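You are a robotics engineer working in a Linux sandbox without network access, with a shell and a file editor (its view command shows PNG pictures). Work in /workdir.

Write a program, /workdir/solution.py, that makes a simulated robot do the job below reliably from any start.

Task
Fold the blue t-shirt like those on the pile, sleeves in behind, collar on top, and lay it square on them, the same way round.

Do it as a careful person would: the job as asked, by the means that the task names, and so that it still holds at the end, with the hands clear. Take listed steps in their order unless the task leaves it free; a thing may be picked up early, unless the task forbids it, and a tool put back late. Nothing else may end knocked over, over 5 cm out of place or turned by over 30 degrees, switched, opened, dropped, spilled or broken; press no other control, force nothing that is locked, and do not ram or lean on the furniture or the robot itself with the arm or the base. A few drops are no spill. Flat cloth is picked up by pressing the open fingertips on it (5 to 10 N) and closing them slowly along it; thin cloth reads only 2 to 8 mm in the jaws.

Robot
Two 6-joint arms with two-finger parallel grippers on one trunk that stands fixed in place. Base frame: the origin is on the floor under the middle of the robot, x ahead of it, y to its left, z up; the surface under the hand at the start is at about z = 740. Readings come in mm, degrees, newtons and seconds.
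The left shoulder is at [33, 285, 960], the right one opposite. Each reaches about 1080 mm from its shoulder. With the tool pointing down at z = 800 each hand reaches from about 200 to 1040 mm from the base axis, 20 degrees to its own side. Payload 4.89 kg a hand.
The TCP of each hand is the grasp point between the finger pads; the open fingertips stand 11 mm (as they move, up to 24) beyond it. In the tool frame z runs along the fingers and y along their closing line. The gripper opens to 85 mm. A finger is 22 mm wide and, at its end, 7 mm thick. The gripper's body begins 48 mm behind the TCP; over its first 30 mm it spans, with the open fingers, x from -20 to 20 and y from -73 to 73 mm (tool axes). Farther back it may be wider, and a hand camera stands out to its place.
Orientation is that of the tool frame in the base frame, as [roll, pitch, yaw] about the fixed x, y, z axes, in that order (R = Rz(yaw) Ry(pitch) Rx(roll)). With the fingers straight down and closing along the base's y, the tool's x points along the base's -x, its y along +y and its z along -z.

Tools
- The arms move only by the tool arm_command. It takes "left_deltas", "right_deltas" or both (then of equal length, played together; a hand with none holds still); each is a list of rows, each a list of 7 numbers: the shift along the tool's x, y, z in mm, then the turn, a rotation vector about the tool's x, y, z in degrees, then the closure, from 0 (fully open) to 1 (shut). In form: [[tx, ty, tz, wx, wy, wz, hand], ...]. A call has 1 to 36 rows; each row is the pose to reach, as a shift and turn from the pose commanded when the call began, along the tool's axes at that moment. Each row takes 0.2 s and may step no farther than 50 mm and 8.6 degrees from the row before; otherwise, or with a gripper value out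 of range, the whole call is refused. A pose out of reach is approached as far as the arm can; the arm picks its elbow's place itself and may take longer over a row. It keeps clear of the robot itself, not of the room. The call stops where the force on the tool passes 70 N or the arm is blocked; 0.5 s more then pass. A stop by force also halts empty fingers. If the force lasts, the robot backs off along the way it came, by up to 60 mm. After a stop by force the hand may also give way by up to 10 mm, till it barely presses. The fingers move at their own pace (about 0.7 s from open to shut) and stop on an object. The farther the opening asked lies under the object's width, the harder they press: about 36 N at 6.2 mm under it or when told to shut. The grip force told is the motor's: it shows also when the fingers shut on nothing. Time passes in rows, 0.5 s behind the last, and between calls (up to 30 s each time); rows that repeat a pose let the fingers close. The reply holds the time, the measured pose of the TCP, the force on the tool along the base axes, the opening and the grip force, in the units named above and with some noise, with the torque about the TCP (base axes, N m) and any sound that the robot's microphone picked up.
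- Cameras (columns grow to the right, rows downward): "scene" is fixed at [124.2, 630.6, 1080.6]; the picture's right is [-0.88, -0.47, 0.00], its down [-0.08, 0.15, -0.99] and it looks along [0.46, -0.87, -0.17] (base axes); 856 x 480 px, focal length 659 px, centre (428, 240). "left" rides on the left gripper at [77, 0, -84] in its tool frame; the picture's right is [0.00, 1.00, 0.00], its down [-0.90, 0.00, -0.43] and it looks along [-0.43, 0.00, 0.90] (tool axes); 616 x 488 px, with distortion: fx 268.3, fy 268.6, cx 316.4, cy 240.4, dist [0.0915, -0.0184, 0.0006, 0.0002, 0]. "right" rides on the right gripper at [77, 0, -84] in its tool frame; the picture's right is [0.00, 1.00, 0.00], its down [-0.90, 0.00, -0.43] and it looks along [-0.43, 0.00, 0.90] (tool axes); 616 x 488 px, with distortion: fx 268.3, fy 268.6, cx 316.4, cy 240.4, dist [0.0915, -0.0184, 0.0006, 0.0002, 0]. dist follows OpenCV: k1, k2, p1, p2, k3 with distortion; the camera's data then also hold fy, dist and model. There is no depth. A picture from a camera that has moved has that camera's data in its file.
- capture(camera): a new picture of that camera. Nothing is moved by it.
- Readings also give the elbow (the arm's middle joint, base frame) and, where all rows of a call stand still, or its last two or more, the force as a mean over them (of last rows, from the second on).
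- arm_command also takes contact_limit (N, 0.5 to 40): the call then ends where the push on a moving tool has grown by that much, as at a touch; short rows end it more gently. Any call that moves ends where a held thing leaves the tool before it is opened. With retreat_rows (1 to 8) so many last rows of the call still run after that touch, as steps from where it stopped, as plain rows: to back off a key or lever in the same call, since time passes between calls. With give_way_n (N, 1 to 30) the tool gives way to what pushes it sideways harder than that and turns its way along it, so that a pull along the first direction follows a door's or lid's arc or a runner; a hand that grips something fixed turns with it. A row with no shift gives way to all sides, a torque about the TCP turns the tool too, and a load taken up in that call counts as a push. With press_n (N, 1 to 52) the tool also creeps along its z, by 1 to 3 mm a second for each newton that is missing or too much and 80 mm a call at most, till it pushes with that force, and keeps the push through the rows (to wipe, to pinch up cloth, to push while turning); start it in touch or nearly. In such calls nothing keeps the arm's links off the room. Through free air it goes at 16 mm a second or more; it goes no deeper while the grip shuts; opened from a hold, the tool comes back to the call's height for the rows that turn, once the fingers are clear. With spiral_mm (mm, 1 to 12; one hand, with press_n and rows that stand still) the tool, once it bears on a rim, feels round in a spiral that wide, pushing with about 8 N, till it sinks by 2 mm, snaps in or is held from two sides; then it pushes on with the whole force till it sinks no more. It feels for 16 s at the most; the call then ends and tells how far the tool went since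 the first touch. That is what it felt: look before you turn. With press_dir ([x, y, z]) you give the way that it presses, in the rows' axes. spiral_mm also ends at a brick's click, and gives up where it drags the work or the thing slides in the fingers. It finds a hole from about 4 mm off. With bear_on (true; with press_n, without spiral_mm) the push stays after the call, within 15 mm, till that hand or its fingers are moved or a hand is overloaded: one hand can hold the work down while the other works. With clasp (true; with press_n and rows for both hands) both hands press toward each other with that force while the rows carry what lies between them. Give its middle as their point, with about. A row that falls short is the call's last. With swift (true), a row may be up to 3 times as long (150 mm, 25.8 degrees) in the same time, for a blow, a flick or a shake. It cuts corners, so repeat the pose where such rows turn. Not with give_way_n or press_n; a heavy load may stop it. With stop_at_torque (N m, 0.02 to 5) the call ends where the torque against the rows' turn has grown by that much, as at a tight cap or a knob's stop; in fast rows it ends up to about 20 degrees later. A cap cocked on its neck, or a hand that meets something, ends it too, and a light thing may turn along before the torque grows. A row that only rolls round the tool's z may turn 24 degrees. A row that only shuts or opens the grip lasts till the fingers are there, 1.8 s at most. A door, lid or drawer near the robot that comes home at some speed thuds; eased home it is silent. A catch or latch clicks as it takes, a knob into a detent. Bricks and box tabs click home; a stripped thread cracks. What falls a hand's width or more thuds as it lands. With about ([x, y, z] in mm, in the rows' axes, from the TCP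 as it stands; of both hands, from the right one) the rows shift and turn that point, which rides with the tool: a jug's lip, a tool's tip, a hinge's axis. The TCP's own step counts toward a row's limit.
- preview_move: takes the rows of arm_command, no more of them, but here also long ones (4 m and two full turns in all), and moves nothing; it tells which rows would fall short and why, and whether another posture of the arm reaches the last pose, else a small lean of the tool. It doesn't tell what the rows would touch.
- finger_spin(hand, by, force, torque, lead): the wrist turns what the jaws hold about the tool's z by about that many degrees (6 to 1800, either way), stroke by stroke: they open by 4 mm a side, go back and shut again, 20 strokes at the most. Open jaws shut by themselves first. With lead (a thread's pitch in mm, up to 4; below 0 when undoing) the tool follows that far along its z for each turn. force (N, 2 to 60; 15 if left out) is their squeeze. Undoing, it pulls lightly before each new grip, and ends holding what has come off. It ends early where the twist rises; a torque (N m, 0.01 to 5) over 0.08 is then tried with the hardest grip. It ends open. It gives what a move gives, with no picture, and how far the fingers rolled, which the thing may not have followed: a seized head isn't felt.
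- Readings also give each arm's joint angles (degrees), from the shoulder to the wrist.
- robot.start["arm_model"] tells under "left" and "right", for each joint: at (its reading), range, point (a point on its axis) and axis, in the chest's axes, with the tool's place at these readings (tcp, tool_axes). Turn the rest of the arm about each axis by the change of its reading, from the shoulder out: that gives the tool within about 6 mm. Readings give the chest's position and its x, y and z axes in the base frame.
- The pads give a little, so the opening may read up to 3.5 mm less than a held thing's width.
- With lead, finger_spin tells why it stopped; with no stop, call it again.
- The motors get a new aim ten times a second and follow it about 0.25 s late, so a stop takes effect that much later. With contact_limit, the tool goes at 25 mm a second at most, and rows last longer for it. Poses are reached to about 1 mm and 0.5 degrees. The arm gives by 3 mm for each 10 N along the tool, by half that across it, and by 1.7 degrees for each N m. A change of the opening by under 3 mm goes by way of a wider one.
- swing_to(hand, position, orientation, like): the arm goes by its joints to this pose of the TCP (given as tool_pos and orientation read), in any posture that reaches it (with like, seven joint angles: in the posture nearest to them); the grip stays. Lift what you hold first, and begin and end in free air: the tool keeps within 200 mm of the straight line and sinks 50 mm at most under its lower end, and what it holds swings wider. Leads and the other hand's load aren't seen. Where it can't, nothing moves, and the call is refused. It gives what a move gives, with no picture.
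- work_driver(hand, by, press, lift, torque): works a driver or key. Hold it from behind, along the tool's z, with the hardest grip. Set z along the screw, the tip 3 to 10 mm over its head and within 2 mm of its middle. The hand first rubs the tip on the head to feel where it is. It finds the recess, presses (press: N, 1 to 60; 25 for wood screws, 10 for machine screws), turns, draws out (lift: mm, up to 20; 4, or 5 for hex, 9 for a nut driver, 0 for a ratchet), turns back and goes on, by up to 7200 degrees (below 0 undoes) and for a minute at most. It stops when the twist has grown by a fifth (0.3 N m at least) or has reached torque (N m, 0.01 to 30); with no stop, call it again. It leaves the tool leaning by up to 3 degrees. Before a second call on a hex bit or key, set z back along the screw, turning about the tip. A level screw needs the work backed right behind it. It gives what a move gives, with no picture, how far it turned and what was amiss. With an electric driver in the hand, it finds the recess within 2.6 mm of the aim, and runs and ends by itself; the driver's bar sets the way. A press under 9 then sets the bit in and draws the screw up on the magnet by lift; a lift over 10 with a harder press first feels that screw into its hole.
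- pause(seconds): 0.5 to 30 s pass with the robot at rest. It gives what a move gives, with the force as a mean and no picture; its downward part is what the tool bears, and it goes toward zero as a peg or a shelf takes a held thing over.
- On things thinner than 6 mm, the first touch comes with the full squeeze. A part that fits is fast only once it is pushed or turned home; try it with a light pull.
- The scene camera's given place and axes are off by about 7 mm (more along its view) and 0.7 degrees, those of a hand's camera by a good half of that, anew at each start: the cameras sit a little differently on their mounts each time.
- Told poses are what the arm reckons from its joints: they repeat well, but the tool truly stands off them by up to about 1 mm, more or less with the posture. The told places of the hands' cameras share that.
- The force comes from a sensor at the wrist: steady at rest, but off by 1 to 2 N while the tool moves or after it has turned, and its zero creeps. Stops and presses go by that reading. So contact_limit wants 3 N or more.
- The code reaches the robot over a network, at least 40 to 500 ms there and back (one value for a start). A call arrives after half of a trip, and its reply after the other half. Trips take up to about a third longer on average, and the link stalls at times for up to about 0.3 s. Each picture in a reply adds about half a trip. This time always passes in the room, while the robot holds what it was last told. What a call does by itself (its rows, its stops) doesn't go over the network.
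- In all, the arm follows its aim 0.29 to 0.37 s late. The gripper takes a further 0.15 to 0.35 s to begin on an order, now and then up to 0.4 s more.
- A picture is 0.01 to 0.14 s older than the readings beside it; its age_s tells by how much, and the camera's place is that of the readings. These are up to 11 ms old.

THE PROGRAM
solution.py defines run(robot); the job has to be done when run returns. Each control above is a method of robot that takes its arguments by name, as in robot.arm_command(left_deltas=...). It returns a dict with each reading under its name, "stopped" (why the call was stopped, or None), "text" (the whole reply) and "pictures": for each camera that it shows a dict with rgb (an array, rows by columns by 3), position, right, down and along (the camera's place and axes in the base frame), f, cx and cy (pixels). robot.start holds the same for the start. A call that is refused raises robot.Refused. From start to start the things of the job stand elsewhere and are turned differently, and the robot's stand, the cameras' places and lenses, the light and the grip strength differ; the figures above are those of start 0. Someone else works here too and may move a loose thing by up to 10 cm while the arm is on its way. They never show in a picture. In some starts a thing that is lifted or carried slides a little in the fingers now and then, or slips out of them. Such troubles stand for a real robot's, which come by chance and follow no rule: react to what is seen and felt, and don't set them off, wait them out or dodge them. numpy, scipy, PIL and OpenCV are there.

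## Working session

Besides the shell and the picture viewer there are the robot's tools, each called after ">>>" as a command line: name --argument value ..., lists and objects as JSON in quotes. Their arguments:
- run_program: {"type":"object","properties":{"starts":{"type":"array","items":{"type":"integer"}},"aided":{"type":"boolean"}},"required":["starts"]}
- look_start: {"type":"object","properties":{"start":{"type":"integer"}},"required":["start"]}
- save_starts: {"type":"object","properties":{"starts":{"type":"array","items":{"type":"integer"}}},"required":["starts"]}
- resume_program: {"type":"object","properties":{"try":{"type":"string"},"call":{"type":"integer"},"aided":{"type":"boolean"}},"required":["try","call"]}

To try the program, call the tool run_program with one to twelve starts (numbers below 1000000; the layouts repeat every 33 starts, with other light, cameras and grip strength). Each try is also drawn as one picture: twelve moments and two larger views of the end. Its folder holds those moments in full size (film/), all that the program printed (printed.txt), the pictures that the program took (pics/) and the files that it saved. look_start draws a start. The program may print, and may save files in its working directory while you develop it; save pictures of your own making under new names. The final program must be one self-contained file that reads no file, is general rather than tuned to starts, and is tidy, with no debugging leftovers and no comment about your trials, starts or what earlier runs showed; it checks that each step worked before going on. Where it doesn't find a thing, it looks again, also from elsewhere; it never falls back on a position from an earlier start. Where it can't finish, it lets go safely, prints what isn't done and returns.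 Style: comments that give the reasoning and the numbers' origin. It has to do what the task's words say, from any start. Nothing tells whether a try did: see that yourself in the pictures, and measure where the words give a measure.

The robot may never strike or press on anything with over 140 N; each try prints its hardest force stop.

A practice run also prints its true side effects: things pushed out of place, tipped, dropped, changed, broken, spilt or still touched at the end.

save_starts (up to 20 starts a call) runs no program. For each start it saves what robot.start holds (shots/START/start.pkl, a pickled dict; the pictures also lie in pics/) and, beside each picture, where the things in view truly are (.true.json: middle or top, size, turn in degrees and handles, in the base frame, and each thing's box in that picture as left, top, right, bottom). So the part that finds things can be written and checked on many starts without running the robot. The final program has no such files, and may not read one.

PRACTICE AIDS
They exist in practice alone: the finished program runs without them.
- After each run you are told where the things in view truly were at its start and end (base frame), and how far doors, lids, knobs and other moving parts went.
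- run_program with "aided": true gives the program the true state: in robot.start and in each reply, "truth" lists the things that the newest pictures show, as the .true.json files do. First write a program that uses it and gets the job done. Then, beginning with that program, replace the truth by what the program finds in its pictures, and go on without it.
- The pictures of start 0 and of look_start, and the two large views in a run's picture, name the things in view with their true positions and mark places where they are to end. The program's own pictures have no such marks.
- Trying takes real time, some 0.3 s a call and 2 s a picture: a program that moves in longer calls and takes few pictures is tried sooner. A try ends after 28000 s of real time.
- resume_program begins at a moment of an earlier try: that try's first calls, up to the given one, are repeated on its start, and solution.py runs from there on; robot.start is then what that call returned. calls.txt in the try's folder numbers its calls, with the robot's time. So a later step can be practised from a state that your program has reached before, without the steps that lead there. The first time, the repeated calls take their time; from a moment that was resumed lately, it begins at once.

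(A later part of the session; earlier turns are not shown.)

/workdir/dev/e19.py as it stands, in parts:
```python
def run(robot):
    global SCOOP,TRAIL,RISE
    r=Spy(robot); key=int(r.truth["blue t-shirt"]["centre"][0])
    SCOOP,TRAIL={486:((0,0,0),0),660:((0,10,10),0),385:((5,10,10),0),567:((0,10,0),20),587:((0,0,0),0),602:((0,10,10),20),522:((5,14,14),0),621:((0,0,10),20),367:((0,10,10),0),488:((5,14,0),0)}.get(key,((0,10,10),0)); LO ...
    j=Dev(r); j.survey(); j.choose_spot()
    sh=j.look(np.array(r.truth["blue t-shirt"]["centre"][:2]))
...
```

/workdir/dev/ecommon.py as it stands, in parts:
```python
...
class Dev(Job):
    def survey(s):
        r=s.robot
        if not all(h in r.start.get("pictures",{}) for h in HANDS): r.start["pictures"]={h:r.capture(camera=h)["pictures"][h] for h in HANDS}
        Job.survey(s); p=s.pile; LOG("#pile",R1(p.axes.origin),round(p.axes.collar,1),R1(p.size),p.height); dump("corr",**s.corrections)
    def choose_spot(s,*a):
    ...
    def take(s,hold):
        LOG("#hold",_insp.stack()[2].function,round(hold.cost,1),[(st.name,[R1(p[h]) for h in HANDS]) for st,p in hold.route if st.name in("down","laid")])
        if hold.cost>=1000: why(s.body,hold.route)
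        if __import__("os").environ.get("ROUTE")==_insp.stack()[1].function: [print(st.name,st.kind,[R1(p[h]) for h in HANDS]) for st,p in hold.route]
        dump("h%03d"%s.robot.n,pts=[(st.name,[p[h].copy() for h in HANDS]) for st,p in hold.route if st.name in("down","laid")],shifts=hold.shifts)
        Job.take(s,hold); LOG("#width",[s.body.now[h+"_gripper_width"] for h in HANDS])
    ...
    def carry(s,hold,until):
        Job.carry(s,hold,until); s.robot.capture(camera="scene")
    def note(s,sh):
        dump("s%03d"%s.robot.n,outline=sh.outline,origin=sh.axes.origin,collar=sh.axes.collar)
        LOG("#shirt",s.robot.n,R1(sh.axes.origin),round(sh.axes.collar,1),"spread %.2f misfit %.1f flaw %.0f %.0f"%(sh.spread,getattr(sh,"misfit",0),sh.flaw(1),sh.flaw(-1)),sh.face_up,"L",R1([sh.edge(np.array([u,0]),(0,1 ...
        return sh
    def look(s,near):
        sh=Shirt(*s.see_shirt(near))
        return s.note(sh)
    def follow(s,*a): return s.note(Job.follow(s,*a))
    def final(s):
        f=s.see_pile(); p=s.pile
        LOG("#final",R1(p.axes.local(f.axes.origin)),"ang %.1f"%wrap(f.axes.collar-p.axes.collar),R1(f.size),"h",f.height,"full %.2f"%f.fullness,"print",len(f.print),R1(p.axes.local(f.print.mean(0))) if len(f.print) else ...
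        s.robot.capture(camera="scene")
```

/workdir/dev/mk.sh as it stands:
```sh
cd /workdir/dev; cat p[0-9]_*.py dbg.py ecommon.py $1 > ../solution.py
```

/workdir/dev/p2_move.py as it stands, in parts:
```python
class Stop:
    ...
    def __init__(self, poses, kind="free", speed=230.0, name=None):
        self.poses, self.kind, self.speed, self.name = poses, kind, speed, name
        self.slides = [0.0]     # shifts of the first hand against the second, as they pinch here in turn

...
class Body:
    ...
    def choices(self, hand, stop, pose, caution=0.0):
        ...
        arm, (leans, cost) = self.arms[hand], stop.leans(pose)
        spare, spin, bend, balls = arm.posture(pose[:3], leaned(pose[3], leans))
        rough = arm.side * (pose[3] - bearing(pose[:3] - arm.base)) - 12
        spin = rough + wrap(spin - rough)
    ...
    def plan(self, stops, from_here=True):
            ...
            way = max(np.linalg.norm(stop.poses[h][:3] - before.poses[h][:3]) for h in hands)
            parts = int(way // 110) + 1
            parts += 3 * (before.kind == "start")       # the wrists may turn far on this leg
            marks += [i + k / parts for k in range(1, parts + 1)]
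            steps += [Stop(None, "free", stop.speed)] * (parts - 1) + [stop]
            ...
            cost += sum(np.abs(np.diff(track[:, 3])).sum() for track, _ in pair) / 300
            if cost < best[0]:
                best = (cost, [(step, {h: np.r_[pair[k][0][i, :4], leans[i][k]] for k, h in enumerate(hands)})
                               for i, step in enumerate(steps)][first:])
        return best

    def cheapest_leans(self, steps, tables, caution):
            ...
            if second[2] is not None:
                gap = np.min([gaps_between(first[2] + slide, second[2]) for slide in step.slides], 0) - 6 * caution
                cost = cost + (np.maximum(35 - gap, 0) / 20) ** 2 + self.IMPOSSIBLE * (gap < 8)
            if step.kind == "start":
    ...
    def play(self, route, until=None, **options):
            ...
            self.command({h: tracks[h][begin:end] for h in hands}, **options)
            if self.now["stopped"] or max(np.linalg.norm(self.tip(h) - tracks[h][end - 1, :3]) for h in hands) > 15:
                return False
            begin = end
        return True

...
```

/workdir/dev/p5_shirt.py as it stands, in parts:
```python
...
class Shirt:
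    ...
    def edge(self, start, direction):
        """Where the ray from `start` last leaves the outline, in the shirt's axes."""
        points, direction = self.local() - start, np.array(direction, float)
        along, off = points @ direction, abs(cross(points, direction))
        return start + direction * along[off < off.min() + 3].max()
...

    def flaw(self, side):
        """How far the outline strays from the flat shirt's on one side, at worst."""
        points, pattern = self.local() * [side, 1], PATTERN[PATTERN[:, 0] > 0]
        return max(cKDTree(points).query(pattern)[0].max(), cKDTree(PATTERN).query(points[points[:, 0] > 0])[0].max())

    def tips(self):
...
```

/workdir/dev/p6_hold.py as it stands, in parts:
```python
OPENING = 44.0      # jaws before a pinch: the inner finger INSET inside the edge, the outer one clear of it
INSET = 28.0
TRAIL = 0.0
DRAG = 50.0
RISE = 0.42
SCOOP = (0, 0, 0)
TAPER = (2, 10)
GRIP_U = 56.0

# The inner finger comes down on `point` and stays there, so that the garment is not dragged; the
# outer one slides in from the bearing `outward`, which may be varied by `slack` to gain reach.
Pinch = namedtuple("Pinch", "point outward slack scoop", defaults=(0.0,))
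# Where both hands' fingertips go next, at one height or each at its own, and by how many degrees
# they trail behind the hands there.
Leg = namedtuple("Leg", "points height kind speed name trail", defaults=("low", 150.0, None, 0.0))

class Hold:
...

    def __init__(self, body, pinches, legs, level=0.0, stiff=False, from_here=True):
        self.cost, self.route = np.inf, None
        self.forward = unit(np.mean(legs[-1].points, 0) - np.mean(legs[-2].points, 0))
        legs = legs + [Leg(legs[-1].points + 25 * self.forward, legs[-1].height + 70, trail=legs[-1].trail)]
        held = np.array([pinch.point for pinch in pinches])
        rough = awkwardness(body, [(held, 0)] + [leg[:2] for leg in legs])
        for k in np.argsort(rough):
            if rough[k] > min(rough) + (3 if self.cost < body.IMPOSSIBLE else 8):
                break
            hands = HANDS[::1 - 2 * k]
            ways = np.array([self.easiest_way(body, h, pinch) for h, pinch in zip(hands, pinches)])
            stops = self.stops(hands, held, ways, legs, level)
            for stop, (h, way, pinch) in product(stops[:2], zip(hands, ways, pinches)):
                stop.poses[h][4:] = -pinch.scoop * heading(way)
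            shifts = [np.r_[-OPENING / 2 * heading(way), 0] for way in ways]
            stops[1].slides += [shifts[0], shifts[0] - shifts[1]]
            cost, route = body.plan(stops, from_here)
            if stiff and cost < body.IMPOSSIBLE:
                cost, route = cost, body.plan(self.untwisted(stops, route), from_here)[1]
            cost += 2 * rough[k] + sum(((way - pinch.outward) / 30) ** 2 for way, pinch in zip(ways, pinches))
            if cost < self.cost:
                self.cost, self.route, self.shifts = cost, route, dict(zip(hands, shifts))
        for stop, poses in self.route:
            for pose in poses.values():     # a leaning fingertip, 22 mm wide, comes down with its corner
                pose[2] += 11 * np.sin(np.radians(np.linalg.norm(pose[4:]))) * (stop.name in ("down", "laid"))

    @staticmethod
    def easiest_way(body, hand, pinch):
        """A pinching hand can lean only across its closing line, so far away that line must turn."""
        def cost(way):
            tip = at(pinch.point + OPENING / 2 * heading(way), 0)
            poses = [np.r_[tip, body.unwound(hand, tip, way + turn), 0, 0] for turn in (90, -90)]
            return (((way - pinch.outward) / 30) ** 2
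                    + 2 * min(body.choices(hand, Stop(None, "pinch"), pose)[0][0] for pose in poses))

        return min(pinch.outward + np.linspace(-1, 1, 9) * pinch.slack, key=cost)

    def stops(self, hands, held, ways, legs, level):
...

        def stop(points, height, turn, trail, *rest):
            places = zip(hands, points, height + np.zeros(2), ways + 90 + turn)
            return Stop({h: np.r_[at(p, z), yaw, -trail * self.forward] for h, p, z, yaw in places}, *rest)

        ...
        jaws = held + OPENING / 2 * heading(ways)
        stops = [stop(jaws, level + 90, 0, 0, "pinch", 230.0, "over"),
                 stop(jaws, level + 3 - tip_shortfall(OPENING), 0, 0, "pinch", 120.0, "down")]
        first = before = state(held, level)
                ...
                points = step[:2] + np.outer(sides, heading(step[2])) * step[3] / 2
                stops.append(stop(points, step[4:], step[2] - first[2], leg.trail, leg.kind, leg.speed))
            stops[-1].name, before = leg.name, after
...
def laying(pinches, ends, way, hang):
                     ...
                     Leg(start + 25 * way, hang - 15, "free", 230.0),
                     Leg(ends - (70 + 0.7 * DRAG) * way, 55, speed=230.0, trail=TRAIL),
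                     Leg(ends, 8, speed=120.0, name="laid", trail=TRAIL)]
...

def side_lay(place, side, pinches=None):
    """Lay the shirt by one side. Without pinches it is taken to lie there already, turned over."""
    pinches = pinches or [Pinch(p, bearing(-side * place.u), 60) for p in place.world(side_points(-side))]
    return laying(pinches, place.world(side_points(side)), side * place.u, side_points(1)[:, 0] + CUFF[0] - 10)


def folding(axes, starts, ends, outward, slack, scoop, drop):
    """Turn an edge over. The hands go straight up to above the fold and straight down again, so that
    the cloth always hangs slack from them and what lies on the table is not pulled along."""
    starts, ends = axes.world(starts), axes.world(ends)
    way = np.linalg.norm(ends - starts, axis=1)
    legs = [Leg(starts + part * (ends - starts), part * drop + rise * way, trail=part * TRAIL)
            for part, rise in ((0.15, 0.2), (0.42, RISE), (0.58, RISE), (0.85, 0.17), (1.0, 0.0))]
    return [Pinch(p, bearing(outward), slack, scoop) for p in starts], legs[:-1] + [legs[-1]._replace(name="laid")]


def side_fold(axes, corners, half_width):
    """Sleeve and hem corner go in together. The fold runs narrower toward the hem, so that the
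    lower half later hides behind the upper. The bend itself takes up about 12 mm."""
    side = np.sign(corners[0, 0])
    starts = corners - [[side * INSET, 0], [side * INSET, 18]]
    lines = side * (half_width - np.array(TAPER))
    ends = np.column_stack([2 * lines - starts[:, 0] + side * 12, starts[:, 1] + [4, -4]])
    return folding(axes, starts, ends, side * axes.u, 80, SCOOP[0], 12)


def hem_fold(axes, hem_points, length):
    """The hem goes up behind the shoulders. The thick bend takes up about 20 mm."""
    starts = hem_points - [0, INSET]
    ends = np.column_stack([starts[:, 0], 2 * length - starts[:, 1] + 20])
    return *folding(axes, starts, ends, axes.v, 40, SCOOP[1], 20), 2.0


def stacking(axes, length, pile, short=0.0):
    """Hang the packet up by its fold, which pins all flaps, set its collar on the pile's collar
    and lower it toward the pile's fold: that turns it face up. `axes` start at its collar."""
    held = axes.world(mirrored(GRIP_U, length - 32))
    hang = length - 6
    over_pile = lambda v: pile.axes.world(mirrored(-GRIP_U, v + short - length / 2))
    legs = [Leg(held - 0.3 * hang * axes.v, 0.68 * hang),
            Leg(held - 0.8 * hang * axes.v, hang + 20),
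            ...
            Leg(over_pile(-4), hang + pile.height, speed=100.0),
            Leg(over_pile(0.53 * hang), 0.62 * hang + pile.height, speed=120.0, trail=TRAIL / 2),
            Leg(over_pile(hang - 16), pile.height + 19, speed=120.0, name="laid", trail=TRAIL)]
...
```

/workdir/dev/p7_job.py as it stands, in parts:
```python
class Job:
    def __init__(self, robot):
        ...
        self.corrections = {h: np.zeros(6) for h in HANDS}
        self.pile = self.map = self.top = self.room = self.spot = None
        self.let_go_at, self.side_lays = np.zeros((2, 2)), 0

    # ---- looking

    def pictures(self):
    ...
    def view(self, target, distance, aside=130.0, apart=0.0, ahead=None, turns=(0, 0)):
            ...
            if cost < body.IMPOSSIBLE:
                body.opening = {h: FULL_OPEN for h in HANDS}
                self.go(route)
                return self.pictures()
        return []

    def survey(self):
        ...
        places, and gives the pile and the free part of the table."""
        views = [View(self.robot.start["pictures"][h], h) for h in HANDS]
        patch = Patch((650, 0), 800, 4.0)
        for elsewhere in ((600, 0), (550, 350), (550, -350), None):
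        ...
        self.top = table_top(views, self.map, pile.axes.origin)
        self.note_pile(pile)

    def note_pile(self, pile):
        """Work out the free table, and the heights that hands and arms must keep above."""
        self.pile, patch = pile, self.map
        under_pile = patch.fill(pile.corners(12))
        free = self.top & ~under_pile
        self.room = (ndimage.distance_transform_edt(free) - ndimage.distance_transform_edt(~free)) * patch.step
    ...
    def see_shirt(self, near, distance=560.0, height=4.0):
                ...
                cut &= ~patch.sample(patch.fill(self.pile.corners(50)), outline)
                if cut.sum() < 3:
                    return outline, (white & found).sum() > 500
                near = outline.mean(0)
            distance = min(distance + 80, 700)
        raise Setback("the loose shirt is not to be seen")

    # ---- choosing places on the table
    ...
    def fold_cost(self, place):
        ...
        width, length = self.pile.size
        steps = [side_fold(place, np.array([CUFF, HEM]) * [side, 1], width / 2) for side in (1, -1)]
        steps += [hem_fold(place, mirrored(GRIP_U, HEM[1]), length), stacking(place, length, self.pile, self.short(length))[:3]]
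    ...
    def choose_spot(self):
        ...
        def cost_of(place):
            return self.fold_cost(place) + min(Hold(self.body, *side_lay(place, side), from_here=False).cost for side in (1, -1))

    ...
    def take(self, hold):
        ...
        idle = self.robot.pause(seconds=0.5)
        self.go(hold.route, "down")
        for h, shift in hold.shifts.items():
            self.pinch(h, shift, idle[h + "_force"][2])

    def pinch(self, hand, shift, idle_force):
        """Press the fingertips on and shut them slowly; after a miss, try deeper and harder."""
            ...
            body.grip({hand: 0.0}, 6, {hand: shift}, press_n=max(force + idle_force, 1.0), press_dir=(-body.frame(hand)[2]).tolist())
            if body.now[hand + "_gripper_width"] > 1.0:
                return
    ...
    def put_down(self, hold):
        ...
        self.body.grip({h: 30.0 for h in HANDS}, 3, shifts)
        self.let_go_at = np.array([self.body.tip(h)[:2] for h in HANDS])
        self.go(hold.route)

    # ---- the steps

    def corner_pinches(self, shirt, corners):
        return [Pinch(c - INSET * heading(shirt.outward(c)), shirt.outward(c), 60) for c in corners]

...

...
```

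```bash
cd /workdir/dev; mkdir -p old; cp p*_*.py ecommon.py old/; mv e[0-9]*.py lib0.py vis0.py old/; python - <<'E'
import re
def sub(f,a,b,n=1):
    s=open(f).read(); assert s.count(a)>=1,(f,a); open(f,'w').write(s.replace(a,b) if n==0 else s.replace(a,b,n))
# ---- p2
sub('p2_move.py','''            parts = int(way // 110) + 1
            parts += 3 * (before.kind == "start")       # the wrists may turn far on this leg
''','''            # The first leg is cut finer: there the wrists turn far and the hands pass each other.
            parts = int(way // 70) + 4 if before.kind == "start" else int(way // 110) + 1
''')
# ---- p5
sub('p5_shirt.py','''    def flaw(self, side):
        """How far the outline strays from the flat shirt's on one side, at worst."""
        points, pattern = self.local() * [side, 1], PATTERN[PATTERN[:, 0] > 0]
        return max(cKDTree(points).query(pattern)[0].max(), cKDTree(PATTERN).query(points[points[:, 0] > 0])[0].max())
''','''    def flaw(self):
        """How far the outline strays from the flat shirt's, at worst."""
        points = self.local()
        return max(cKDTree(points).query(PATTERN)[0].max(), cKDTree(PATTERN).query(points)[0].max())
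''')
sub('p5_shirt.py','''        points, direction = self.local() - start, np.array(direction, float)
''','''        start, direction = np.array(start, float), np.array(direction, float)
        points = self.local() - start
''')
# ---- p6
s=open('p6_hold.py').read()
head=s[:s.index('# Where both hands')]
s=s.replace(head,'''OPENING = 44.0      # jaws before a pinch: the inner finger INSET inside the edge, the outer one clear of it
INSET = 28.0
LAYER = 0.8         # what one layer of this cloth adds to the jaws' reading
DRAG = 50.0
GRIP_U = 60.0
V = dict(hem_in=16, scoop=10, taper=(0, 16))

# The inner finger comes down on `point` and stays there, so that the garment is not dragged; the
# outer one slides in from the bearing `outward`, which may be varied within `turns` to gain reach.
# Tilting the jaws by `scoop` keeps the outer finger on the table beside a thick edge. A good
# pinch holds at least so many `layers`.
Pinch = namedtuple("Pinch", "point outward turns scoop layers", defaults=(0.0, 2))
''')
a=s.index('    def __init__(self, body, pinches'); b=s.index('    @staticmethod\n    def easiest_way')
s=s[:a]+'''    def __init__(self, body, pinches, legs, level=0.0, stiff=False, from_here=True):
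        self.forward = unit(np.mean(legs[-1].points, 0) - np.mean(legs[-2].points, 0))
        legs = legs + [Leg(legs[-1].points + 25 * self.forward, legs[-1].height + 70)]
        held = np.array([pinch.point for pinch in pinches])
        rough = awkwardness(body, [(held, 0)] + [leg[:2] for leg in legs])

        def planned(k, ways):
            hands, ways = HANDS[::1 - 2 * k], np.array(ways)
            stops = self.stops(hands, held, ways, legs, level)
            for stop, (h, way, pinch) in product(stops[:2], zip(hands, ways, pinches)):
                stop.poses[h][4:] = -pinch.scoop * heading(way)
            shifts = [np.r_[-OPENING / 2 * heading(way), 0] for way in ways]
            stops[1].slides += [shifts[0], shifts[0] - shifts[1]]
            cost, route = body.plan(stops, from_here)
            cost += 2 * rough[k] + sum(((way - pinch.outward) / 30) ** 2 for way, pinch in zip(ways, pinches))
            return cost, route, stops, list(zip(hands, shifts, pinches)), k

        best = (np.inf,)
        for k in np.argsort(rough):
            if rough[k] < min(rough) + (3 if best[0] < body.IMPOSSIBLE else 8):
                ways = [self.easiest_way(body, h, pinch) for h, pinch in zip(HANDS[::1 - 2 * k], pinches)]
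                best = min(best, planned(k, ways), key=itemgetter(0))
        if from_here and best[0] >= body.IMPOSSIBLE:     # what suits each hand alone may not suit both
            fans = [pinch.outward + np.linspace(*pinch.turns, 3) for pinch in pinches]
            best = min(best, *(planned(best[-1], ways) for ways in product(*fans)), key=itemgetter(0))
        self.cost, self.route, stops, self.pinches, _ = best
        if stiff and self.cost < body.IMPOSSIBLE:
            cost, route = body.plan(self.untwisted(stops, self.route), from_here)
            self.route = route if cost < body.IMPOSSIBLE else self.route
        for stop, poses in self.route:
            for pose in poses.values():     # a leaning fingertip, 22 mm wide, comes down with its corner
                pose[2] += 11 * np.sin(np.radians(np.linalg.norm(pose[4:]))) * (stop.name in ("down", "laid"))

'''+s[b:]
s=s.replace('pinch.outward + np.linspace(-1, 1, 9) * pinch.slack','pinch.outward + np.linspace(*pinch.turns, 9)')
s=s.replace('''# Where both hands' fingertips go next, at one height or each at its own, and by how many degrees
# they trail behind the hands there.
Leg = namedtuple("Leg", "points height kind speed name trail", defaults=("low", 150.0, None, 0.0))''','''# Where both hands' fingertips go next, at one height or each at its own.
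Leg = namedtuple("Leg", "points height kind speed name", defaults=("low", 150.0, None))''')
s=s.replace('def stop(points, height, turn, trail, *rest)','def stop(points, height, turn, *rest)').replace('yaw, -trail * self.forward]','yaw, 0, 0]')
s=s.replace('level + 90, 0, 0, "pinch"','level + 90, 0, "pinch"').replace('tip_shortfall(OPENING), 0, 0, "pinch"','tip_shortfall(OPENING), 0, "pinch"').replace('leg.trail, leg.kind','leg.kind')
s=s.replace(', trail=TRAIL / 2','').replace(', trail=TRAIL','')
a=s.index('def side_lay(')
s=s[:a]+'''def side_lay(place, side, pinches=None):
    """Lay the shirt by one side. Without pinches it is taken to lie there already, turned over.
    What the pinches gather up brings the shirt 18 mm after the hands and 10 mm toward the hem."""
    pinches = pinches or [Pinch(p, bearing(-side * place.u), (-60, 60)) for p in place.world(side_points(-side))]
    ends = place.world(side_points(side) - [18 * side, 10])
    return laying(pinches, ends, side * place.u, side_points(1)[:, 0] + CUFF[0] - 10)


def turning(starts, ends, drop):
    """Turn an edge over. The hands go straight up to above the fold and straight down again, so that
    the cloth always hangs slack from them and what lies on the table is not pulled along."""
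    way = np.linalg.norm(ends - starts, axis=1)
    return [Leg(starts + part * (ends - starts), part * drop + rise * way, name=name) for part, rise, name in
            ((0.15, 0.2, None), (0.42, 0.42, None), (0.58, 0.42, "top"), (0.85, 0.17, None), (1.0, 0.0, "laid"))]


def fold_line(v, width):
    """How far from the middle a side is folded. The fold runs narrower toward the hem, so that the
    lower half later hides behind the upper."""
    return width / 2 - np.interp(v, (CUFF[1], HEM[1]), V["taper"])


def side_fold(axes, corners, width):
    """Sleeve and hem corner go in together; the bend itself takes up about 12 mm. Neither outer
    finger may come from the other hand's side: it would gather up the cloth between the hands."""
    side = np.sign(corners[0, 0])
    starts = corners - [[side * INSET, 0], [side * INSET, 18]]
    ends = np.column_stack([side * (2 * fold_line(starts[:, 1], width) + 12) - starts[:, 0], starts[:, 1] + [5, -5]])
    starts, ends = axes.world(starts), axes.world(ends)
    turns = side * np.array([(-48, 48), (0, 90)])
    return [Pinch(p, bearing(side * axes.u), turn) for p, turn in zip(starts, turns)], turning(starts, ends, 12)


def hem_fold(axes, hem_points, length):
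    """The hem goes up behind the shoulders. The thick bend takes up about 20 mm."""
    starts = hem_points - [0, INSET]
    ends = np.column_stack([starts[:, 0], 2 * length - starts[:, 1] + 20])
    starts, ends = axes.world(starts), axes.world(ends)
    return [Pinch(p, bearing(axes.v), (-40, 40), V["scoop"], 3) for p in starts], turning(starts, ends, 20), 2.0


def stacking(axes, length, pile, short=0.0):
    """Hang the packet up by its fold, which pins all flaps, set its collar on the pile's collar
    and lower it toward the pile's fold: that turns it face up. `axes` start at its collar."""
    held = axes.world(mirrored(GRIP_U, length - 32))
    hang = length - 6
    over_pile = lambda v: pile.axes.world(mirrored(-GRIP_U, v + short - length / 2))
    legs = [Leg(held - 0.3 * hang * axes.v, 0.68 * hang),
            Leg(held - 0.8 * hang * axes.v, hang + 20),
            Leg(held - 0.8 * hang * axes.v, hang + pile.height + 40, name="hung"),
            Leg(over_pile(-4), hang + pile.height + 40, speed=180.0, name="above"),
            Leg(over_pile(-4), hang + pile.height, speed=100.0),
            Leg(over_pile(0.53 * hang), 0.62 * hang + pile.height, speed=120.0),
            Leg(over_pile(hang - 16), pile.height + 19, speed=120.0, name="laid")]
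    return [Pinch(p, bearing(axes.v), (-24, 24), 10, 6) for p in held], legs, 5.0, True


'''
open('p6_hold.py','w').write(s)
# ---- p7
s=open('p7_job.py').read()
def r(a,b):
    global s
    assert a in s,a; s=s.replace(a,b,1)
r('''        self.pile = self.map = self.top = self.room = self.spot = None
        self.let_go_at, self.side_lays = np.zeros((2, 2)), 0
''','''        self.pile = self.map = self.top = self.room = self.spot = None
        self.home = {h: self.body.pose(h) for h in HANDS}
        self.shirt_near = self.taken_at = None
        self.let_go_at = np.zeros((2, 2))
''')
r('''                body.opening = {h: FULL_OPEN for h in HANDS}
                self.go(route)
''','''                self.go(route)
                if min(body.opening.values()) < FULL_OPEN:      # wide fingers hide least, but need room
                    body.grip({h: FULL_OPEN for h in HANDS})
''')
r('''        views = [View(self.robot.start["pictures"][h], h) for h in HANDS]
''','''        views = self.pictures()
''')
r('''        self.note_pile(pile)

''','''        self.note_pile(pile)
        loose = opened(silhouette(views, self.map, 10.0)[0], 3) & (self.room > 0)
        if not blobs(loose, 300):
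            raise Setback("no loose shirt is to be seen beside the pile")
        self.shirt_near = self.map.xy[max(blobs(loose, 300), key=np.sum)].mean(0)

''')
r('''                if cut.sum() < 3:
                    return outline, (white & found).sum() > 500
                near = outline.mean(0)
''','''                near = self.shirt_near = outline.mean(0)
                if cut.sum() < 3:
                    return outline, (white & found).sum() > 500
''')
r('''        raise Setback("the loose shirt is not to be seen")
''','''        self.shirt_near = None
        raise Setback("the loose shirt is not to be seen")
''')
r('[side, 1], width / 2) for side in (1, -1)]','[side, 1], width) for side in (1, -1)]')
r('''        self.go(hold.route, "down")
        for h, shift in hold.shifts.items():
            self.pinch(h, shift, idle[h + "_force"][2])

    def pinch(self, hand, shift, idle_force):''','''        self.taken_at = {h: body.pose(h) for h in HANDS}
        self.go(hold.route, "down")
        for h, shift, pinch in hold.pinches:
            self.pinch(h, shift, pinch.layers, idle[h + "_force"][2])

    def pinch(self, hand, shift, layers, idle_force):''')
r('"_gripper_width"] > 1.0:','"_gripper_width"] > (layers - 0.7) * LAYER:')
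r('''        self.let_go_at = np.array([self.body.tip(h)[:2] for h in HANDS])
''','''        self.taken_at, self.let_go_at = None, np.array([self.body.tip(h)[:2] for h in HANDS])
''')
r('''    # ---- the steps
''','''    def let_go(self):
        """Bring whatever is held back to where it was taken up, and open the fingers low over the table."""
        body = self.body
        if self.taken_at:
            high = {h: np.r_[pose[:2], max(pose[2], body.tip(h)[2]), pose[3:]] for h, pose in self.taken_at.items()}
            low = {h: pose - np.r_[50 * UP, 0, 0, 0] for h, pose in self.taken_at.items()}
            cost, route = body.plan([Stop(high, speed=150.0), Stop(low, speed=120.0)])
            if cost < body.IMPOSSIBLE:
                body.play(route)
        body.grip({h: OPENING for h in HANDS}, 2)
        self.taken_at = None

    def withdraw(self):
        """Raise the hands and take them to their places at the start: together, or one first."""
        body = self.body
        raised = {h: body.pose(h) + np.r_[max(TABLE + 200 - body.tip(h)[2], 0) * UP, 0, 0, 0] for h in HANDS}
        ways = [[raised, self.home], [self.home]] + [[raised, {**raised, h: self.home[h]}, self.home] for h in HANDS]
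        cost, route = min((body.plan([Stop(poses) for poses in way]) for way in ways), key=itemgetter(0))
        if cost < body.IMPOSSIBLE:
            body.play(route)

    # ---- the steps
''')
r('shirt.outward(c), 60) for','shirt.outward(c), (-60, 60)) for')
r('''        body, self.side_lays = self.body, 0
        tips = shirt.tips()
''','''        body, tips = self.body, shirt.tips()
''')
a=s.index('    def lay_by_side')
s=s[:a]+'''    def lay_by_side(self, shirt):
        """Hung by the cuff and the hem corner of one side, the shirt and its other sleeve fall straight.
        So the better side is taken, the sides take turns, and the shirt is laid face down if it can be."""
        options = []
        for side, toward in product((1, -1), repeat=2):
            pinches = self.corner_pinches(shirt, shirt.axes.world(shirt.corners(side)))
            hold = Hold(self.body, *side_lay(self.spot, toward, pinches))
            ends_face_up = shirt.face_up != (side != toward)
            cuff_off = np.linalg.norm(abs(shirt.corners(side)[0]) - CUFF)
            held_last = np.linalg.norm(self.let_go_at - pinches[0].point, axis=1).min() < 90
            options.append((hold.cost + 0.2 * cuff_off + 60 * held_last + 40 * ends_face_up, hold))
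        return self.hang_and_lay(min(options, key=itemgetter(0))[1], 45, 20)

    def look(self, near):
        return Shirt(*self.see_shirt(near))

    def spread(self):
        """Lay the shirt out until it lies flat and face down. A pleat of 15 mm across it takes
        3.5 % off its area; the demands ease a little with each lay."""
        shirt = self.look(self.shirt_near)
        for lays in range(10):
            ease = max(lays - 3, 0)
            if not shirt.face_up and shirt.spread > 0.965 - 0.005 * ease and shirt.flaw() < 25 + 2 * ease:
                return shirt
            recognised = shirt.spread > 0.6 and shirt.misfit < 22
            shirt = self.look(self.lay_by_side(shirt) if recognised else self.open_out(shirt))
        raise Setback("the shirt will not lie flat")

    def follow(self, shirt, untouched, height):
        """Look again after a fold; the part of the outline that was left alone tells any shift."""
        outline, face_up = self.see_shirt(shirt.middle, 500.0, height)
        local = shirt.local()
        return Shirt(outline, face_up, align(local[untouched(*local.T)], outline, shirt.axes, scale=5.0)[0])

    def turn_over(self, step):
        hold = Hold(self.body, *step)
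        self.take(hold)
        self.put_down(hold)

    def fold_side(self, shirt, side):
        width = self.pile.size[0]
        self.turn_over(side_fold(shirt.axes, shirt.corners(side), width))
        shirt = self.follow(shirt, lambda u, v: (side * u < 0) | ((side * u < 65) & (v < 100)), 7.0)
        off = [side * shirt.edge((0, v), (side, 0))[0] - fold_line(v, width) for v in range(60, 400, 20)]
        if max(off) > 22 or np.mean(off[:9]) < -18:
            raise Setback("a side did not fold in straight")
        return shirt

    def fold_hem(self, shirt):
        length = self.pile.size[1] - 2
        v = shirt.edge((0, 0), (0, 1))[1] - INSET
        across = [shirt.edge((0, v), (side, 0))[0] - side * V["hem_in"] for side in (1, -1)]
        across = np.mean(across) + np.array([0.5, -0.5]) * max(across[0] - across[1], 112)
        self.turn_over(hem_fold(shirt.axes, np.array([shirt.edge((u, 0), (0, 1)) for u in across]), length))
        packet = self.follow(shirt, lambda u, v: v < length - 60, 14.0)
        size = fit_box(packet.outline, packet.axes.collar)[1]
        if abs(size - self.pile.size).max() > 28:
            raise Setback("the hem did not fold up to the pile's size")
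        return packet

    def stack(self, packet):
        axes, size = fit_box(packet.outline, packet.axes.collar)
        hold = Hold(self.body, *stacking(Axes(axes.world((0, -size[1] / 2)), axes.collar), size[1], self.pile, self.short(size[1])))
        self.take(hold)
        self.carry(hold, "hung")
        self.carry(hold, "above")
        self.put_down(hold)

    def pile_views(self):
        near = self.pile.axes.origin
        return self.view(near, 420, ahead=self.pile.axes.collar) + self.view(near, 420, turns=(-70, 70))

    def see_pile(self):
        return Folded(self.pile_views(), self.pile.axes.origin)

    def faults(self):
        return []

    def attempt(self):
        if self.shirt_near is None:
            self.survey()
            self.choose_spot()
        shirt = self.spread()
        self.note_pile(self.see_pile())
        for side in (1, -1):
            shirt = self.fold_side(shirt, side)
        self.stack(self.fold_hem(shirt))
        return self.faults()

    def work(self):
        for _ in range(V.get("attempts", 2)):
            try:
                faults = self.attempt()
                self.withdraw()
                return faults
            except (Setback, self.robot.Refused) as trouble:
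                print(f"Setback: {trouble}.")
                self.let_go()
                self.withdraw()
        return ["the shirt is not folded and stacked"]


'''
open('p7_job.py','w').write(s)
# ---- dev
s=open('ecommon.py').read()
r('''        r=s.robot
        if not all(h in r.start.get("pictures",{}) for h in HANDS): r.start["pictures"]={h:r.capture(camera=h)["pictures"][h] for h in HANDS}
''','')
r(',shifts=hold.shifts)',',shifts={h:x for h,x,_ in hold.pinches})')
r('LOG("#hold",_insp.stack()[2].function,round(hold.cost,1),','LOG("#hold",_insp.stack()[2].function,round(hold.cost,1),"ways",",".join("%s%.0f"%(h[0],wrap(bearing(-x)-p.outward)) for h,x,p in hold.pinches),')
r('flaw %.0f %.0f"%(sh.spread,getattr(sh,"misfit",0),sh.flaw(1),sh.flaw(-1))','flaw %.0f"%(sh.spread,getattr(sh,"misfit",0),sh.flaw())')
r('"spread %.2f','"spread %.3f')
r('''    def look(s,near):
        sh=Shirt(*s.see_shirt(near))
        return s.note(sh)
''','''    def look(s,near): return s.note(Job.look(s,near))
    def let_go(s): LOG("#!",__import__("sys").exc_info()[1]); Job.let_go(s)
''')
r('''        Job.carry(s,hold,until); s.robot.capture(camera="scene")
''','''        names=[f.function for f in _insp.stack()]
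        if "fold_hem" in names: Job.carry(s,hold,"top"); LOG("#top",s.robot.n); [s.robot.capture(camera=c) for c in HANDS+("scene",)]
        Job.carry(s,hold,until)
        if "stack" in names: LOG("#"+until,s.robot.n); [s.robot.capture(camera=c) for c in (HANDS if until=="above" else ())+("scene",)]
''')
r('    def final(s):\n','    def faults(s):\n')
r('''if s.robot.truth else "")
        s.robot.capture(camera="scene")''','''if s.robot.truth else "")
        if s.robot.truth: LOG("#corners",R1(p.axes.local(np.array(s.robot.truth["blue t-shirt"]["own_corners"])[:,:2])),R1(p.axes.local(s.robot.truth["blue t-shirt"]["neck"][:2])))
        s.robot.capture(camera="scene"); return []''')
open('ecommon.py','w').write(s)
open('e20.py','w').write('''def run(robot):
    r=Spy(robot); key=int(abs(r.start["pictures"]["scene"]["position"][0])*10)
    V.update(hem_in=(14,24)[key%2],scoop=(10,14)[key//2%2]); LOG("#V",V["hem_in"],V["scoop"])
    Dev(r).work()
''')
E
sh mk.sh e20.py; cd ../tmp; python - <<'E'
s=open('dry2.py').read()
s=s.replace("s.note_pile(p)\n","s.note_pile(p); s.shirt_near=W['o'].mean(0)\n",1)
s=s.replace("elif 'fold' in names:","elif 'turn_over' in names:")
s=s.replace("W['l']=clip(W['l'],[-88 if f[0]>.7 else -999,-9],[88 if f[0]<-.7 else 999,222 if f[1]<-.7 else 999])","e=fold_line(W['l'][:,1],184); z=0*e; W['l']=clip(W['l'],np.c_[-e if f[0]>.7 else z-999,z-9],np.c_[e if f[0]<-.7 else z+999,z+(222 if f[1]<-.7 else 999)])")
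s=s.replace("W['a']=s.spot; W['l']=resample(PATTERN,4); W['o']=s.spot.world(W['l'])","e=rng.normal(size=3)*[8,9,4]*('SEED' in os.environ); W['a']=Axes(Axes(s.spot.world(e[:2]+[0,216]),s.spot.collar+e[2]).world((0,-216)),s.spot.collar+e[2]); W['l']=resample(PATTERN,4); W['o']=W['a'].world(W['l'])")
s=s.replace("    M=pickle.load","    rng=np.random.default_rng([n,int(os.environ.get('SEED',0))]); M=pickle.load")
open('dry2.py','w').write(s)
s=open('sum.py').read()
s=s.replace(r"flaw (\S+) (\S+) (\w)",r"flaw (\S+)() (\w)").replace("{m[3]},{m[4]}","{m[3]}")
s=s.replace("    out.append('retries","        if l.startswith('#corners'): out.append(l[8:].replace(' ',''))\n    out.append('retries")
open('sum.py','w').write(s)
E
time SEED=1 sh dryall.sh
```

```text
Setback: the cloth could not be pinched.
Setback: the cloth could not be pinched.
1 12s [607, -259] 250.0 cpu 1.9 2.5 3.1 2.2 1.1 13.8 7.0 2.6 3.1 1.8 1.1 11.2 7.0 t=295.8
Setback: the cloth could not be pinched.
Setback: the cloth could not be pinched.
0 14s [631, -291] 260.0 cpu 2.8 1.6 2.5 1.2 1.2 18.2 8.3 2.0 2.5 1.2 1.2 9.7 12.6 t=274.6
Setback: the cloth could not be pinched.
Setback: the cloth is out of reach.
3 17s [711, 203] 100.0 cpu 6.4 1.6 23.7 1.2 6.3 27.1 15.3 4.4 27.8 1.2 4.6 1029.1 t=251.8
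    #why 10 down pinch [] gap -29 [[825, -208, 747, -32, 26, -4], [727, -225, 745, 48, -2, 13]]
Setback: the cloth could not be pinched.
Setback: the cloth could not be pinched.
4 20s [573, -338] 240.0 cpu 1.8 4.0 5.8 8.6 1.1 11.5 5.7 3.7 5.8 7.3 1.2 10.4 6.2 t=297.4
  !! left spare [-0.] spin [-146.] [ 970. -120.  782.]
  !! gap -15 row 17 of 20 balls (np.int64(8), np.int64(19)) ['work', 'attempt', 'spread', 'lay_by_side', 'hang_and_lay', 'take:h in HANDS])', 'take:in HANDS],0)', 'take:ute, "over")', 'go']
  !! gap -18 row 2 of 15 balls (np.int64(8), np.int64(19)) ['work', 'attempt', 'spread', 'lay_by_side', 'hang_and_lay', 'carry', 'carry', 'go']
Setback: the cloth could not be pinched.
Setback: the cloth could not be pinched.
2 54s [985, -163] 20.0 cpu 8.7 25.9 39.0 33.5 10.9 42.8 6.7 48.8 59.1 39.0 34.5 12.7 46.3 6.8 50.7 t=353.8
Setback: the cloth could not be pinched.
Setback: the cloth could not be pinched.
5 23s [290, -302] 190.0 cpu 4.8 9.5 9.0 27.1 1.8 5.5 5.7 11.0 9.2 24.8 1.5 5.0 5.7 t=286.8
Setback: the cloth could not be pinched.
Setback: the cloth could not be pinched.
6 20s [650, -488] 280.0 cpu 5.4 5.6 6.8 1.0 1.1 31.2 37.2 7.0 6.8 1.0 1.2 27.8 37.4 t=267.8
Setback: the cloth could not be pinched.
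Setback: the cloth could not be pinched.
7 23s [623, -208] 240.0 cpu 5.3 4.7 11.8 8.8 1.1 23.5 6.5 3.4 11.8 7.8 1.0 33.5 6.4 t=295.0
Setback: the cloth could not be pinched.
Setback: the cloth could not be pinched.
8 16s [569, 83] 100.0 cpu 3.5 2.0 4.4 1.0 1.1 20.7 5.5 3.6 11.8 1.1 1.6 25.3 6.8 t=287.2
Setback: the cloth could not be pinched.
Setback: the cloth could not be pinched.
9 17s [719, 96] 100.0 cpu 5.6 4.1 30.0 1.2 6.1 23.2 14.3 20.8 30.0 1.1 4.6 30.4 12.3 t=286.0
Setback: the cloth could not be pinched.
Setback: the cloth could not be pinched.
11 12s [600, -275] 250.0 cpu 2.1 2.1 2.8 1.6 1.2 14.1 8.6 1.8 2.8 4.1 1.2 14.1 7.8 t=290.8
Setback: the cloth is out of reach.
  !! gap -20 row 18 of 21 balls (np.int64(8), np.int64(19)) ['work', 'attempt', 'spread', 'open_out', 'hang_and_lay', 'take:h in HANDS])', 'take:in HANDS],0)', 'take:ute, "over")', 'go']
  !! gap -8 row 1 of 23 balls (np.int64(8), np.int64(13)) ['work', 'attempt', 'spread', 'lay_by_side', 'hang_and_lay', 'carry', 'carry', 'go']
Setback: the cloth could not be pinched.
10 34s [651, -243] 240.0 cpu 8.6 16.6 25.9 10.2 2.5 1025.7 52.6 33.3 11.7 1.4 23.6 6.6 t=254.2
    #why 9 down pinch [] gap -19 [[789, 159, 746, -24, 9, -19], [877, 117, 747, 16, 27, -7]]
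Setback: the cloth could not be pinched.
Setback: the cloth could not be pinched.
12 11s [630, -346] 260.0 cpu 2.5 2.4 2.6 1.2 1.2 10.8 10.4 2.1 2.6 1.5 1.2 12.7 10.1 t=284.4
Setback: the cloth could not be pinched.
Setback: the cloth could not be pinched.
13 18s [539, -325] 240.0 cpu 1.8 3.7 4.8 7.8 1.1 10.7 6.9 3.5 4.8 3.8 1.2 8.7 7.5 t=297.0
Setback: the cloth could not be pinched.
Setback: the cloth could not be pinched.
14 20s [626, -403] 250.0 cpu 2.7 7.1 12.3 9.0 1.2 9.4 10.1 7.0 12.3 12.3 1.1 8.3 7.3 t=297.0
Setback: the cloth could not be pinched.
Setback: the cloth could not be pinched.
16 16s [353, -126] 190.0 cpu 2.2 3.1 4.4 4.1 1.8 2.9 5.0 2.6 4.4 7.5 1.9 2.8 4.9 t=284.4
Setback: the cloth is out of reach.
  !! left spare [-4.] spin [41.] [908. 334. 777.]
Setback: the cloth could not be pinched.
15 42s [839, 278] 80.0 cpu 10.7 11.4 8.1 8.1 1.1 1196.9 20.6 26.2 1.1 15.1 24.2 71.9 t=243.6
    #why 9 down pinch [('left', 'room13', 0)] gap 245 [[1067, 126, 749, 126, 28, -39], [916, -161, 740, 78, 0, 0]]
Setback: the cloth could not be pinched.
Setback: the cloth could not be pinched.
17 20s [572, -400] 240.0 cpu 2.4 11.2 7.2 15.9 1.1 5.1 6.1 8.8 7.2 12.8 1.1 5.2 6.9 t=291.8
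Setback: the cloth could not be pinched.
Setback: the cloth could not be pinched.
18 13s [547, 135] 120.0 cpu 3.5 1.0 8.4 1.0 1.0 31.0 6.8 6.2 8.2 1.0 1.0 27.5 7.3 t=274.6
Setback: the cloth could not be pinched.
Setback: the cloth could not be pinched.
19 15s [293, -151] 180.0 cpu 2.6 3.6 5.3 10.5 1.9 4.3 5.0 3.0 5.3 5.9 3.8 4.6 5.2 t=285.0
Setback: the cloth could not be pinched.
Setback: the cloth could not be pinched.
20 12s [304, -126] 190.0 cpu 2.0 2.3 3.8 2.5 2.3 3.3 5.6 2.1 3.8 2.6 2.1 3.1 5.5 t=276.8
Setback: the cloth could not be pinched.
Setback: the cloth could not be pinched.
21 14s [661, -453] 270.0 cpu 3.4 10.0 1.8 1.3 1.2 26.2 29.5 10.2 1.8 1.3 1.2 27.4 27.2 t=273.6
Setback: the cloth could not be pinched.
Setback: the cloth could not be pinched.
23 28s [627, -408] 250.0 cpu 5.1 6.5 4.5 9.5 1.2 10.6 12.1 7.8 4.5 9.7 1.2 10.7 10.7 t=280.6
Setback: the cloth could not be pinched.
Setback: the cloth could not be pinched.
22 50s [583, 459] 120.0 cpu 10.8 23.2 8.7 8.7 1.2 21.8 6.3 52.4 17.4 8.7 8.8 1.2 19.7 7.1 53.9 t=341.4
Setback: the cloth could not be pinched.
Setback: the cloth could not be pinched.
24 17s [317, -328] 200.0 cpu 3.2 9.0 8.4 17.1 5.5 3.0 4.7 8.1 8.4 19.8 4.2 2.8 4.6 t=288.2
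Setback: the cloth could not be pinched.
Setback: the cloth could not be pinched.
26 13s [299, -153] 190.0 cpu 2.8 5.2 3.5 3.3 3.1 4.4 5.2 3.3 3.5 3.0 2.7 4.9 5.8 t=280.4
Setback: the cloth could not be pinched.
Setback: the cloth could not be pinched.
25 14s [567, -403] 270.0 cpu 2.7 4.9 4.1 1.1 1.4 15.9 20.2 4.9 4.1 1.1 1.2 13.2 20.0 t=268.6
Setback: the cloth could not be pinched.
Setback: the cloth could not be pinched.
27 11s [594, -274] 250.0 cpu 1.9 3.5 3.4 1.2 1.1 12.7 8.7 3.4 3.4 1.3 1.2 15.1 9.4 t=294.2
Setback: the cloth could not be pinched.
Setback: the cloth could not be pinched.
28 20s [571, -362] 240.0 cpu 2.4 6.3 5.0 7.8 1.2 9.4 7.0 6.2 5.0 8.7 1.1 10.5 6.0 t=298.0
Setback: the cloth could not be pinched.
Setback: the cloth could not be pinched.
30 23s [585, -442] 250.0 cpu 4.2 5.3 4.1 5.8 1.2 7.5 11.1 5.3 4.1 4.2 1.2 13.0 14.9 t=281.2
Setback: the cloth is out of reach.
Setback: the cloth is out of reach.
29 53s [708, 487] 107.0 cpu 21.6 46.6 23.7 15.2 1.7 28.3 1113.1 27.5 22.2 1.7 26.0 1167.2 t=239.2
    #why 16 laid low [('right', 'reach', 3)] gap 42 [[803, 443, 760, -25, 0, 0], [680, 410, 770, -25, -12, 59]]
    #why 16 laid low [('right', 'room2', 1)] gap 57 [[773, 438, 760, -19, 0, 0], [654, 394, 767, 21, -2, 38]]
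  !! gap -45 row 2 of 25 balls (np.int64(7), np.int64(13)) ['work', 'attempt', 'spread', 'lay_by_side', 'hang_and_lay', 'carry', 'carry', 'go']
Setback: the cloth is out of reach.
Setback: the cloth is out of reach.
31 25s [854, -364] 280.0 cpu 13.2 14.5 36.4 1063.3 1063.3 t=70.6
  !! left spare [-1.] spin [-110.] [ 849. -270.  795.]
Setback: the cloth could not be pinched.
Setback: the cloth could not be pinched.
32 16s [824, -345] 300.0 cpu 7.2 2.7 6.1 4.8 1.0 19.8 51.9 5.1 6.1 6.1 1.0 23.1 56.7 t=273.8
real	6m11.436s
user	11m56.647s
sys	0m6.047s
```

```bash
cd /workdir/dev; cat > ed.py <<'E'
def sub(f,a,b):
    s=open('/workdir/dev/'+f).read(); assert s.count(a)==1,(f,s.count(a),a); open('/workdir/dev/'+f,'w').write(s.replace(a,b))
def between(f,a,b,new):
    s=open('/workdir/dev/'+f).read(); i=s.index(a); j=s.index(b,i) if b else len(s); open('/workdir/dev/'+f,'w').write(s[:i]+new+s[j:])
E
python - <<'E'
from ed import *
sub('fake.py',',3.5)',',7.0)')
sub('p2_move.py','self.slides = [0.0]     # shifts of the first hand against the second, as they pinch here in turn','self.slides = {}        # how the hands shift as they pinch here, one after the other')
sub('p2_move.py','''        spare, spin, bend, balls = arm.posture(pose[:3], leaned(pose[3], leans))
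''','''        frames = leaned(pose[3], leans)
        spare, spin, bend, balls = arm.posture(pose[:3], frames)
        if hand in stop.slides:
            spare = np.minimum(spare, arm.posture(pose[:3] + stop.slides[hand], frames)[0])
''')
sub('p2_move.py','''                gap = np.min([gaps_between(first[2] + slide, second[2]) for slide in step.slides], 0) - 6 * caution
''','''                slides = np.cumsum([np.zeros(3)] + [s * slide for s, slide in zip((1, -1), step.slides.values())], 0)
                gap = np.min([gaps_between(first[2] + slide, second[2]) for slide in slides], 0) - 6 * caution
''')
sub('p6_hold.py','stops[1].slides += [shifts[0], shifts[0] - shifts[1]]','stops[1].slides = dict(zip(hands, shifts))')
sub('p2_move.py','''            if cost < best[0]:
                best = (cost, [(step, {h: np.r_[pair[k][0][i, :4], leans[i][k]] for k, h in enumerate(hands)})
                               for i, step in enumerate(steps)][first:])
        return best
''','''            tracks = {h: np.column_stack([pair[k][0][:, :4], np.array(leans)[:, k]]) for k, h in enumerate(hands)}
            cost += self.IMPOSSIBLE * self.brushing(tracks)
            if cost < best[0]:
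                best = (cost, [(step, {h: tracks[h][i] for h in hands}) for i, step in enumerate(steps)][first:])
        return best

    def brushing(self, tracks):
        """Whether the arms would touch between waypoints that are clear themselves."""
        balls = []
        for hand, track in tracks.items():
            poses = np.concatenate([track[:-1] + part * np.diff(track, axis=0) for part in (0.33, 0.67)])
            balls.append(self.arms[hand].posture(poses[:, :3], leaned(poses[:, 3], poses[:, 4:]))[3])
        return gaps_between(*balls).diagonal().min() < 2
''')
sub('p2_move.py','''            if self.now["stopped"] or max(np.linalg.norm(self.tip(h) - tracks[h][end - 1, :3]) for h in hands) > 15:
                return False
            begin = end
''','''            # A row that is a little out of reach ends the call; the rest is still good.
            off = np.max([np.linalg.norm((tracks[h][begin:end] - self.pose(h)) * [1, 1, 1, 0, 1, 1], axis=1)
                          + abs(wrap(tracks[h][begin:end, 3] - self.pose(h)[3])) for h in hands], 0)
            if self.now["stopped"] or off.min() > 20:
                return False
            begin = end if off[-1] < 10 else begin + off.argmin() + 1
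''')
sub('p7_job.py','''            return self.fold_cost(place) + min(Hold''','''            # A laid shirt lies up to 5 degrees askew; the folds must be possible either way.
            askew = [Axes(Axes(place.world(PATTERN.mean(0)), place.collar + a).world(-PATTERN.mean(0)), place.collar + a) for a in (-5, 5)]
            return np.mean([self.fold_cost(p) for p in askew]) + min(Hold''')
E
sh mk.sh e20.py; cd ../tmp; sed -i 's/| tail -6/| tail -4/' dryall.sh; (SEED=1 sh dryall.sh > dry1.txt 2>&1 &) ; sleep 100; cat dry1.txt | cut -c1-200
```

```text
0 8s [614, 167] 110.0 cpu 2.8 1.5 10.9 1.1 1.1 25.1 6.0 t=146.0
1 8s [607, -259] 250.0 cpu 3.2 2.5 3.1 2.2 1.1 13.8 7.0 t=148.6
3 14s [706, -245] 280.0 cpu 7.5 1.9 2.5 1.9 1.2 12.0 15.6 t=138.0
4 15s [573, -338] 240.0 cpu 3.7 4.0 5.8 8.6 1.1 11.5 5.7 t=149.2
5 14s [290, -302] 190.0 cpu 6.1 9.5 9.0 27.1 1.8 5.5 5.7 t=147.2
  !! left spare [-0.] spin [34.] [ 970. -120.  782.]
  !! gap -3 row 10 of 13 balls (np.int64(6), np.int64(13)) ['work', 'attempt', 'spread', 'lay_by_side', 'hang_and_lay', 'carry', 'carry', 'go']
2 62s [985, -163] 20.0 cpu 14.3 26.0 39.0 45.3 37.8 38.2 12.7 46.3 6.8 50.7 t=236.8
6 18s [543, -483] 240.0 cpu 10.6 5.6 11.3 10.5 3.3 10.0 11.7 t=150.2
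8 14s [353, -169] 190.0 cpu 5.7 3.6 5.0 10.0 1.5 2.8 4.5 t=146.0
7 18s [920, -148] 330.0 cpu 9.1 4.7 14.9 14.6 0.9 8.9 43.9 t=138.6
```

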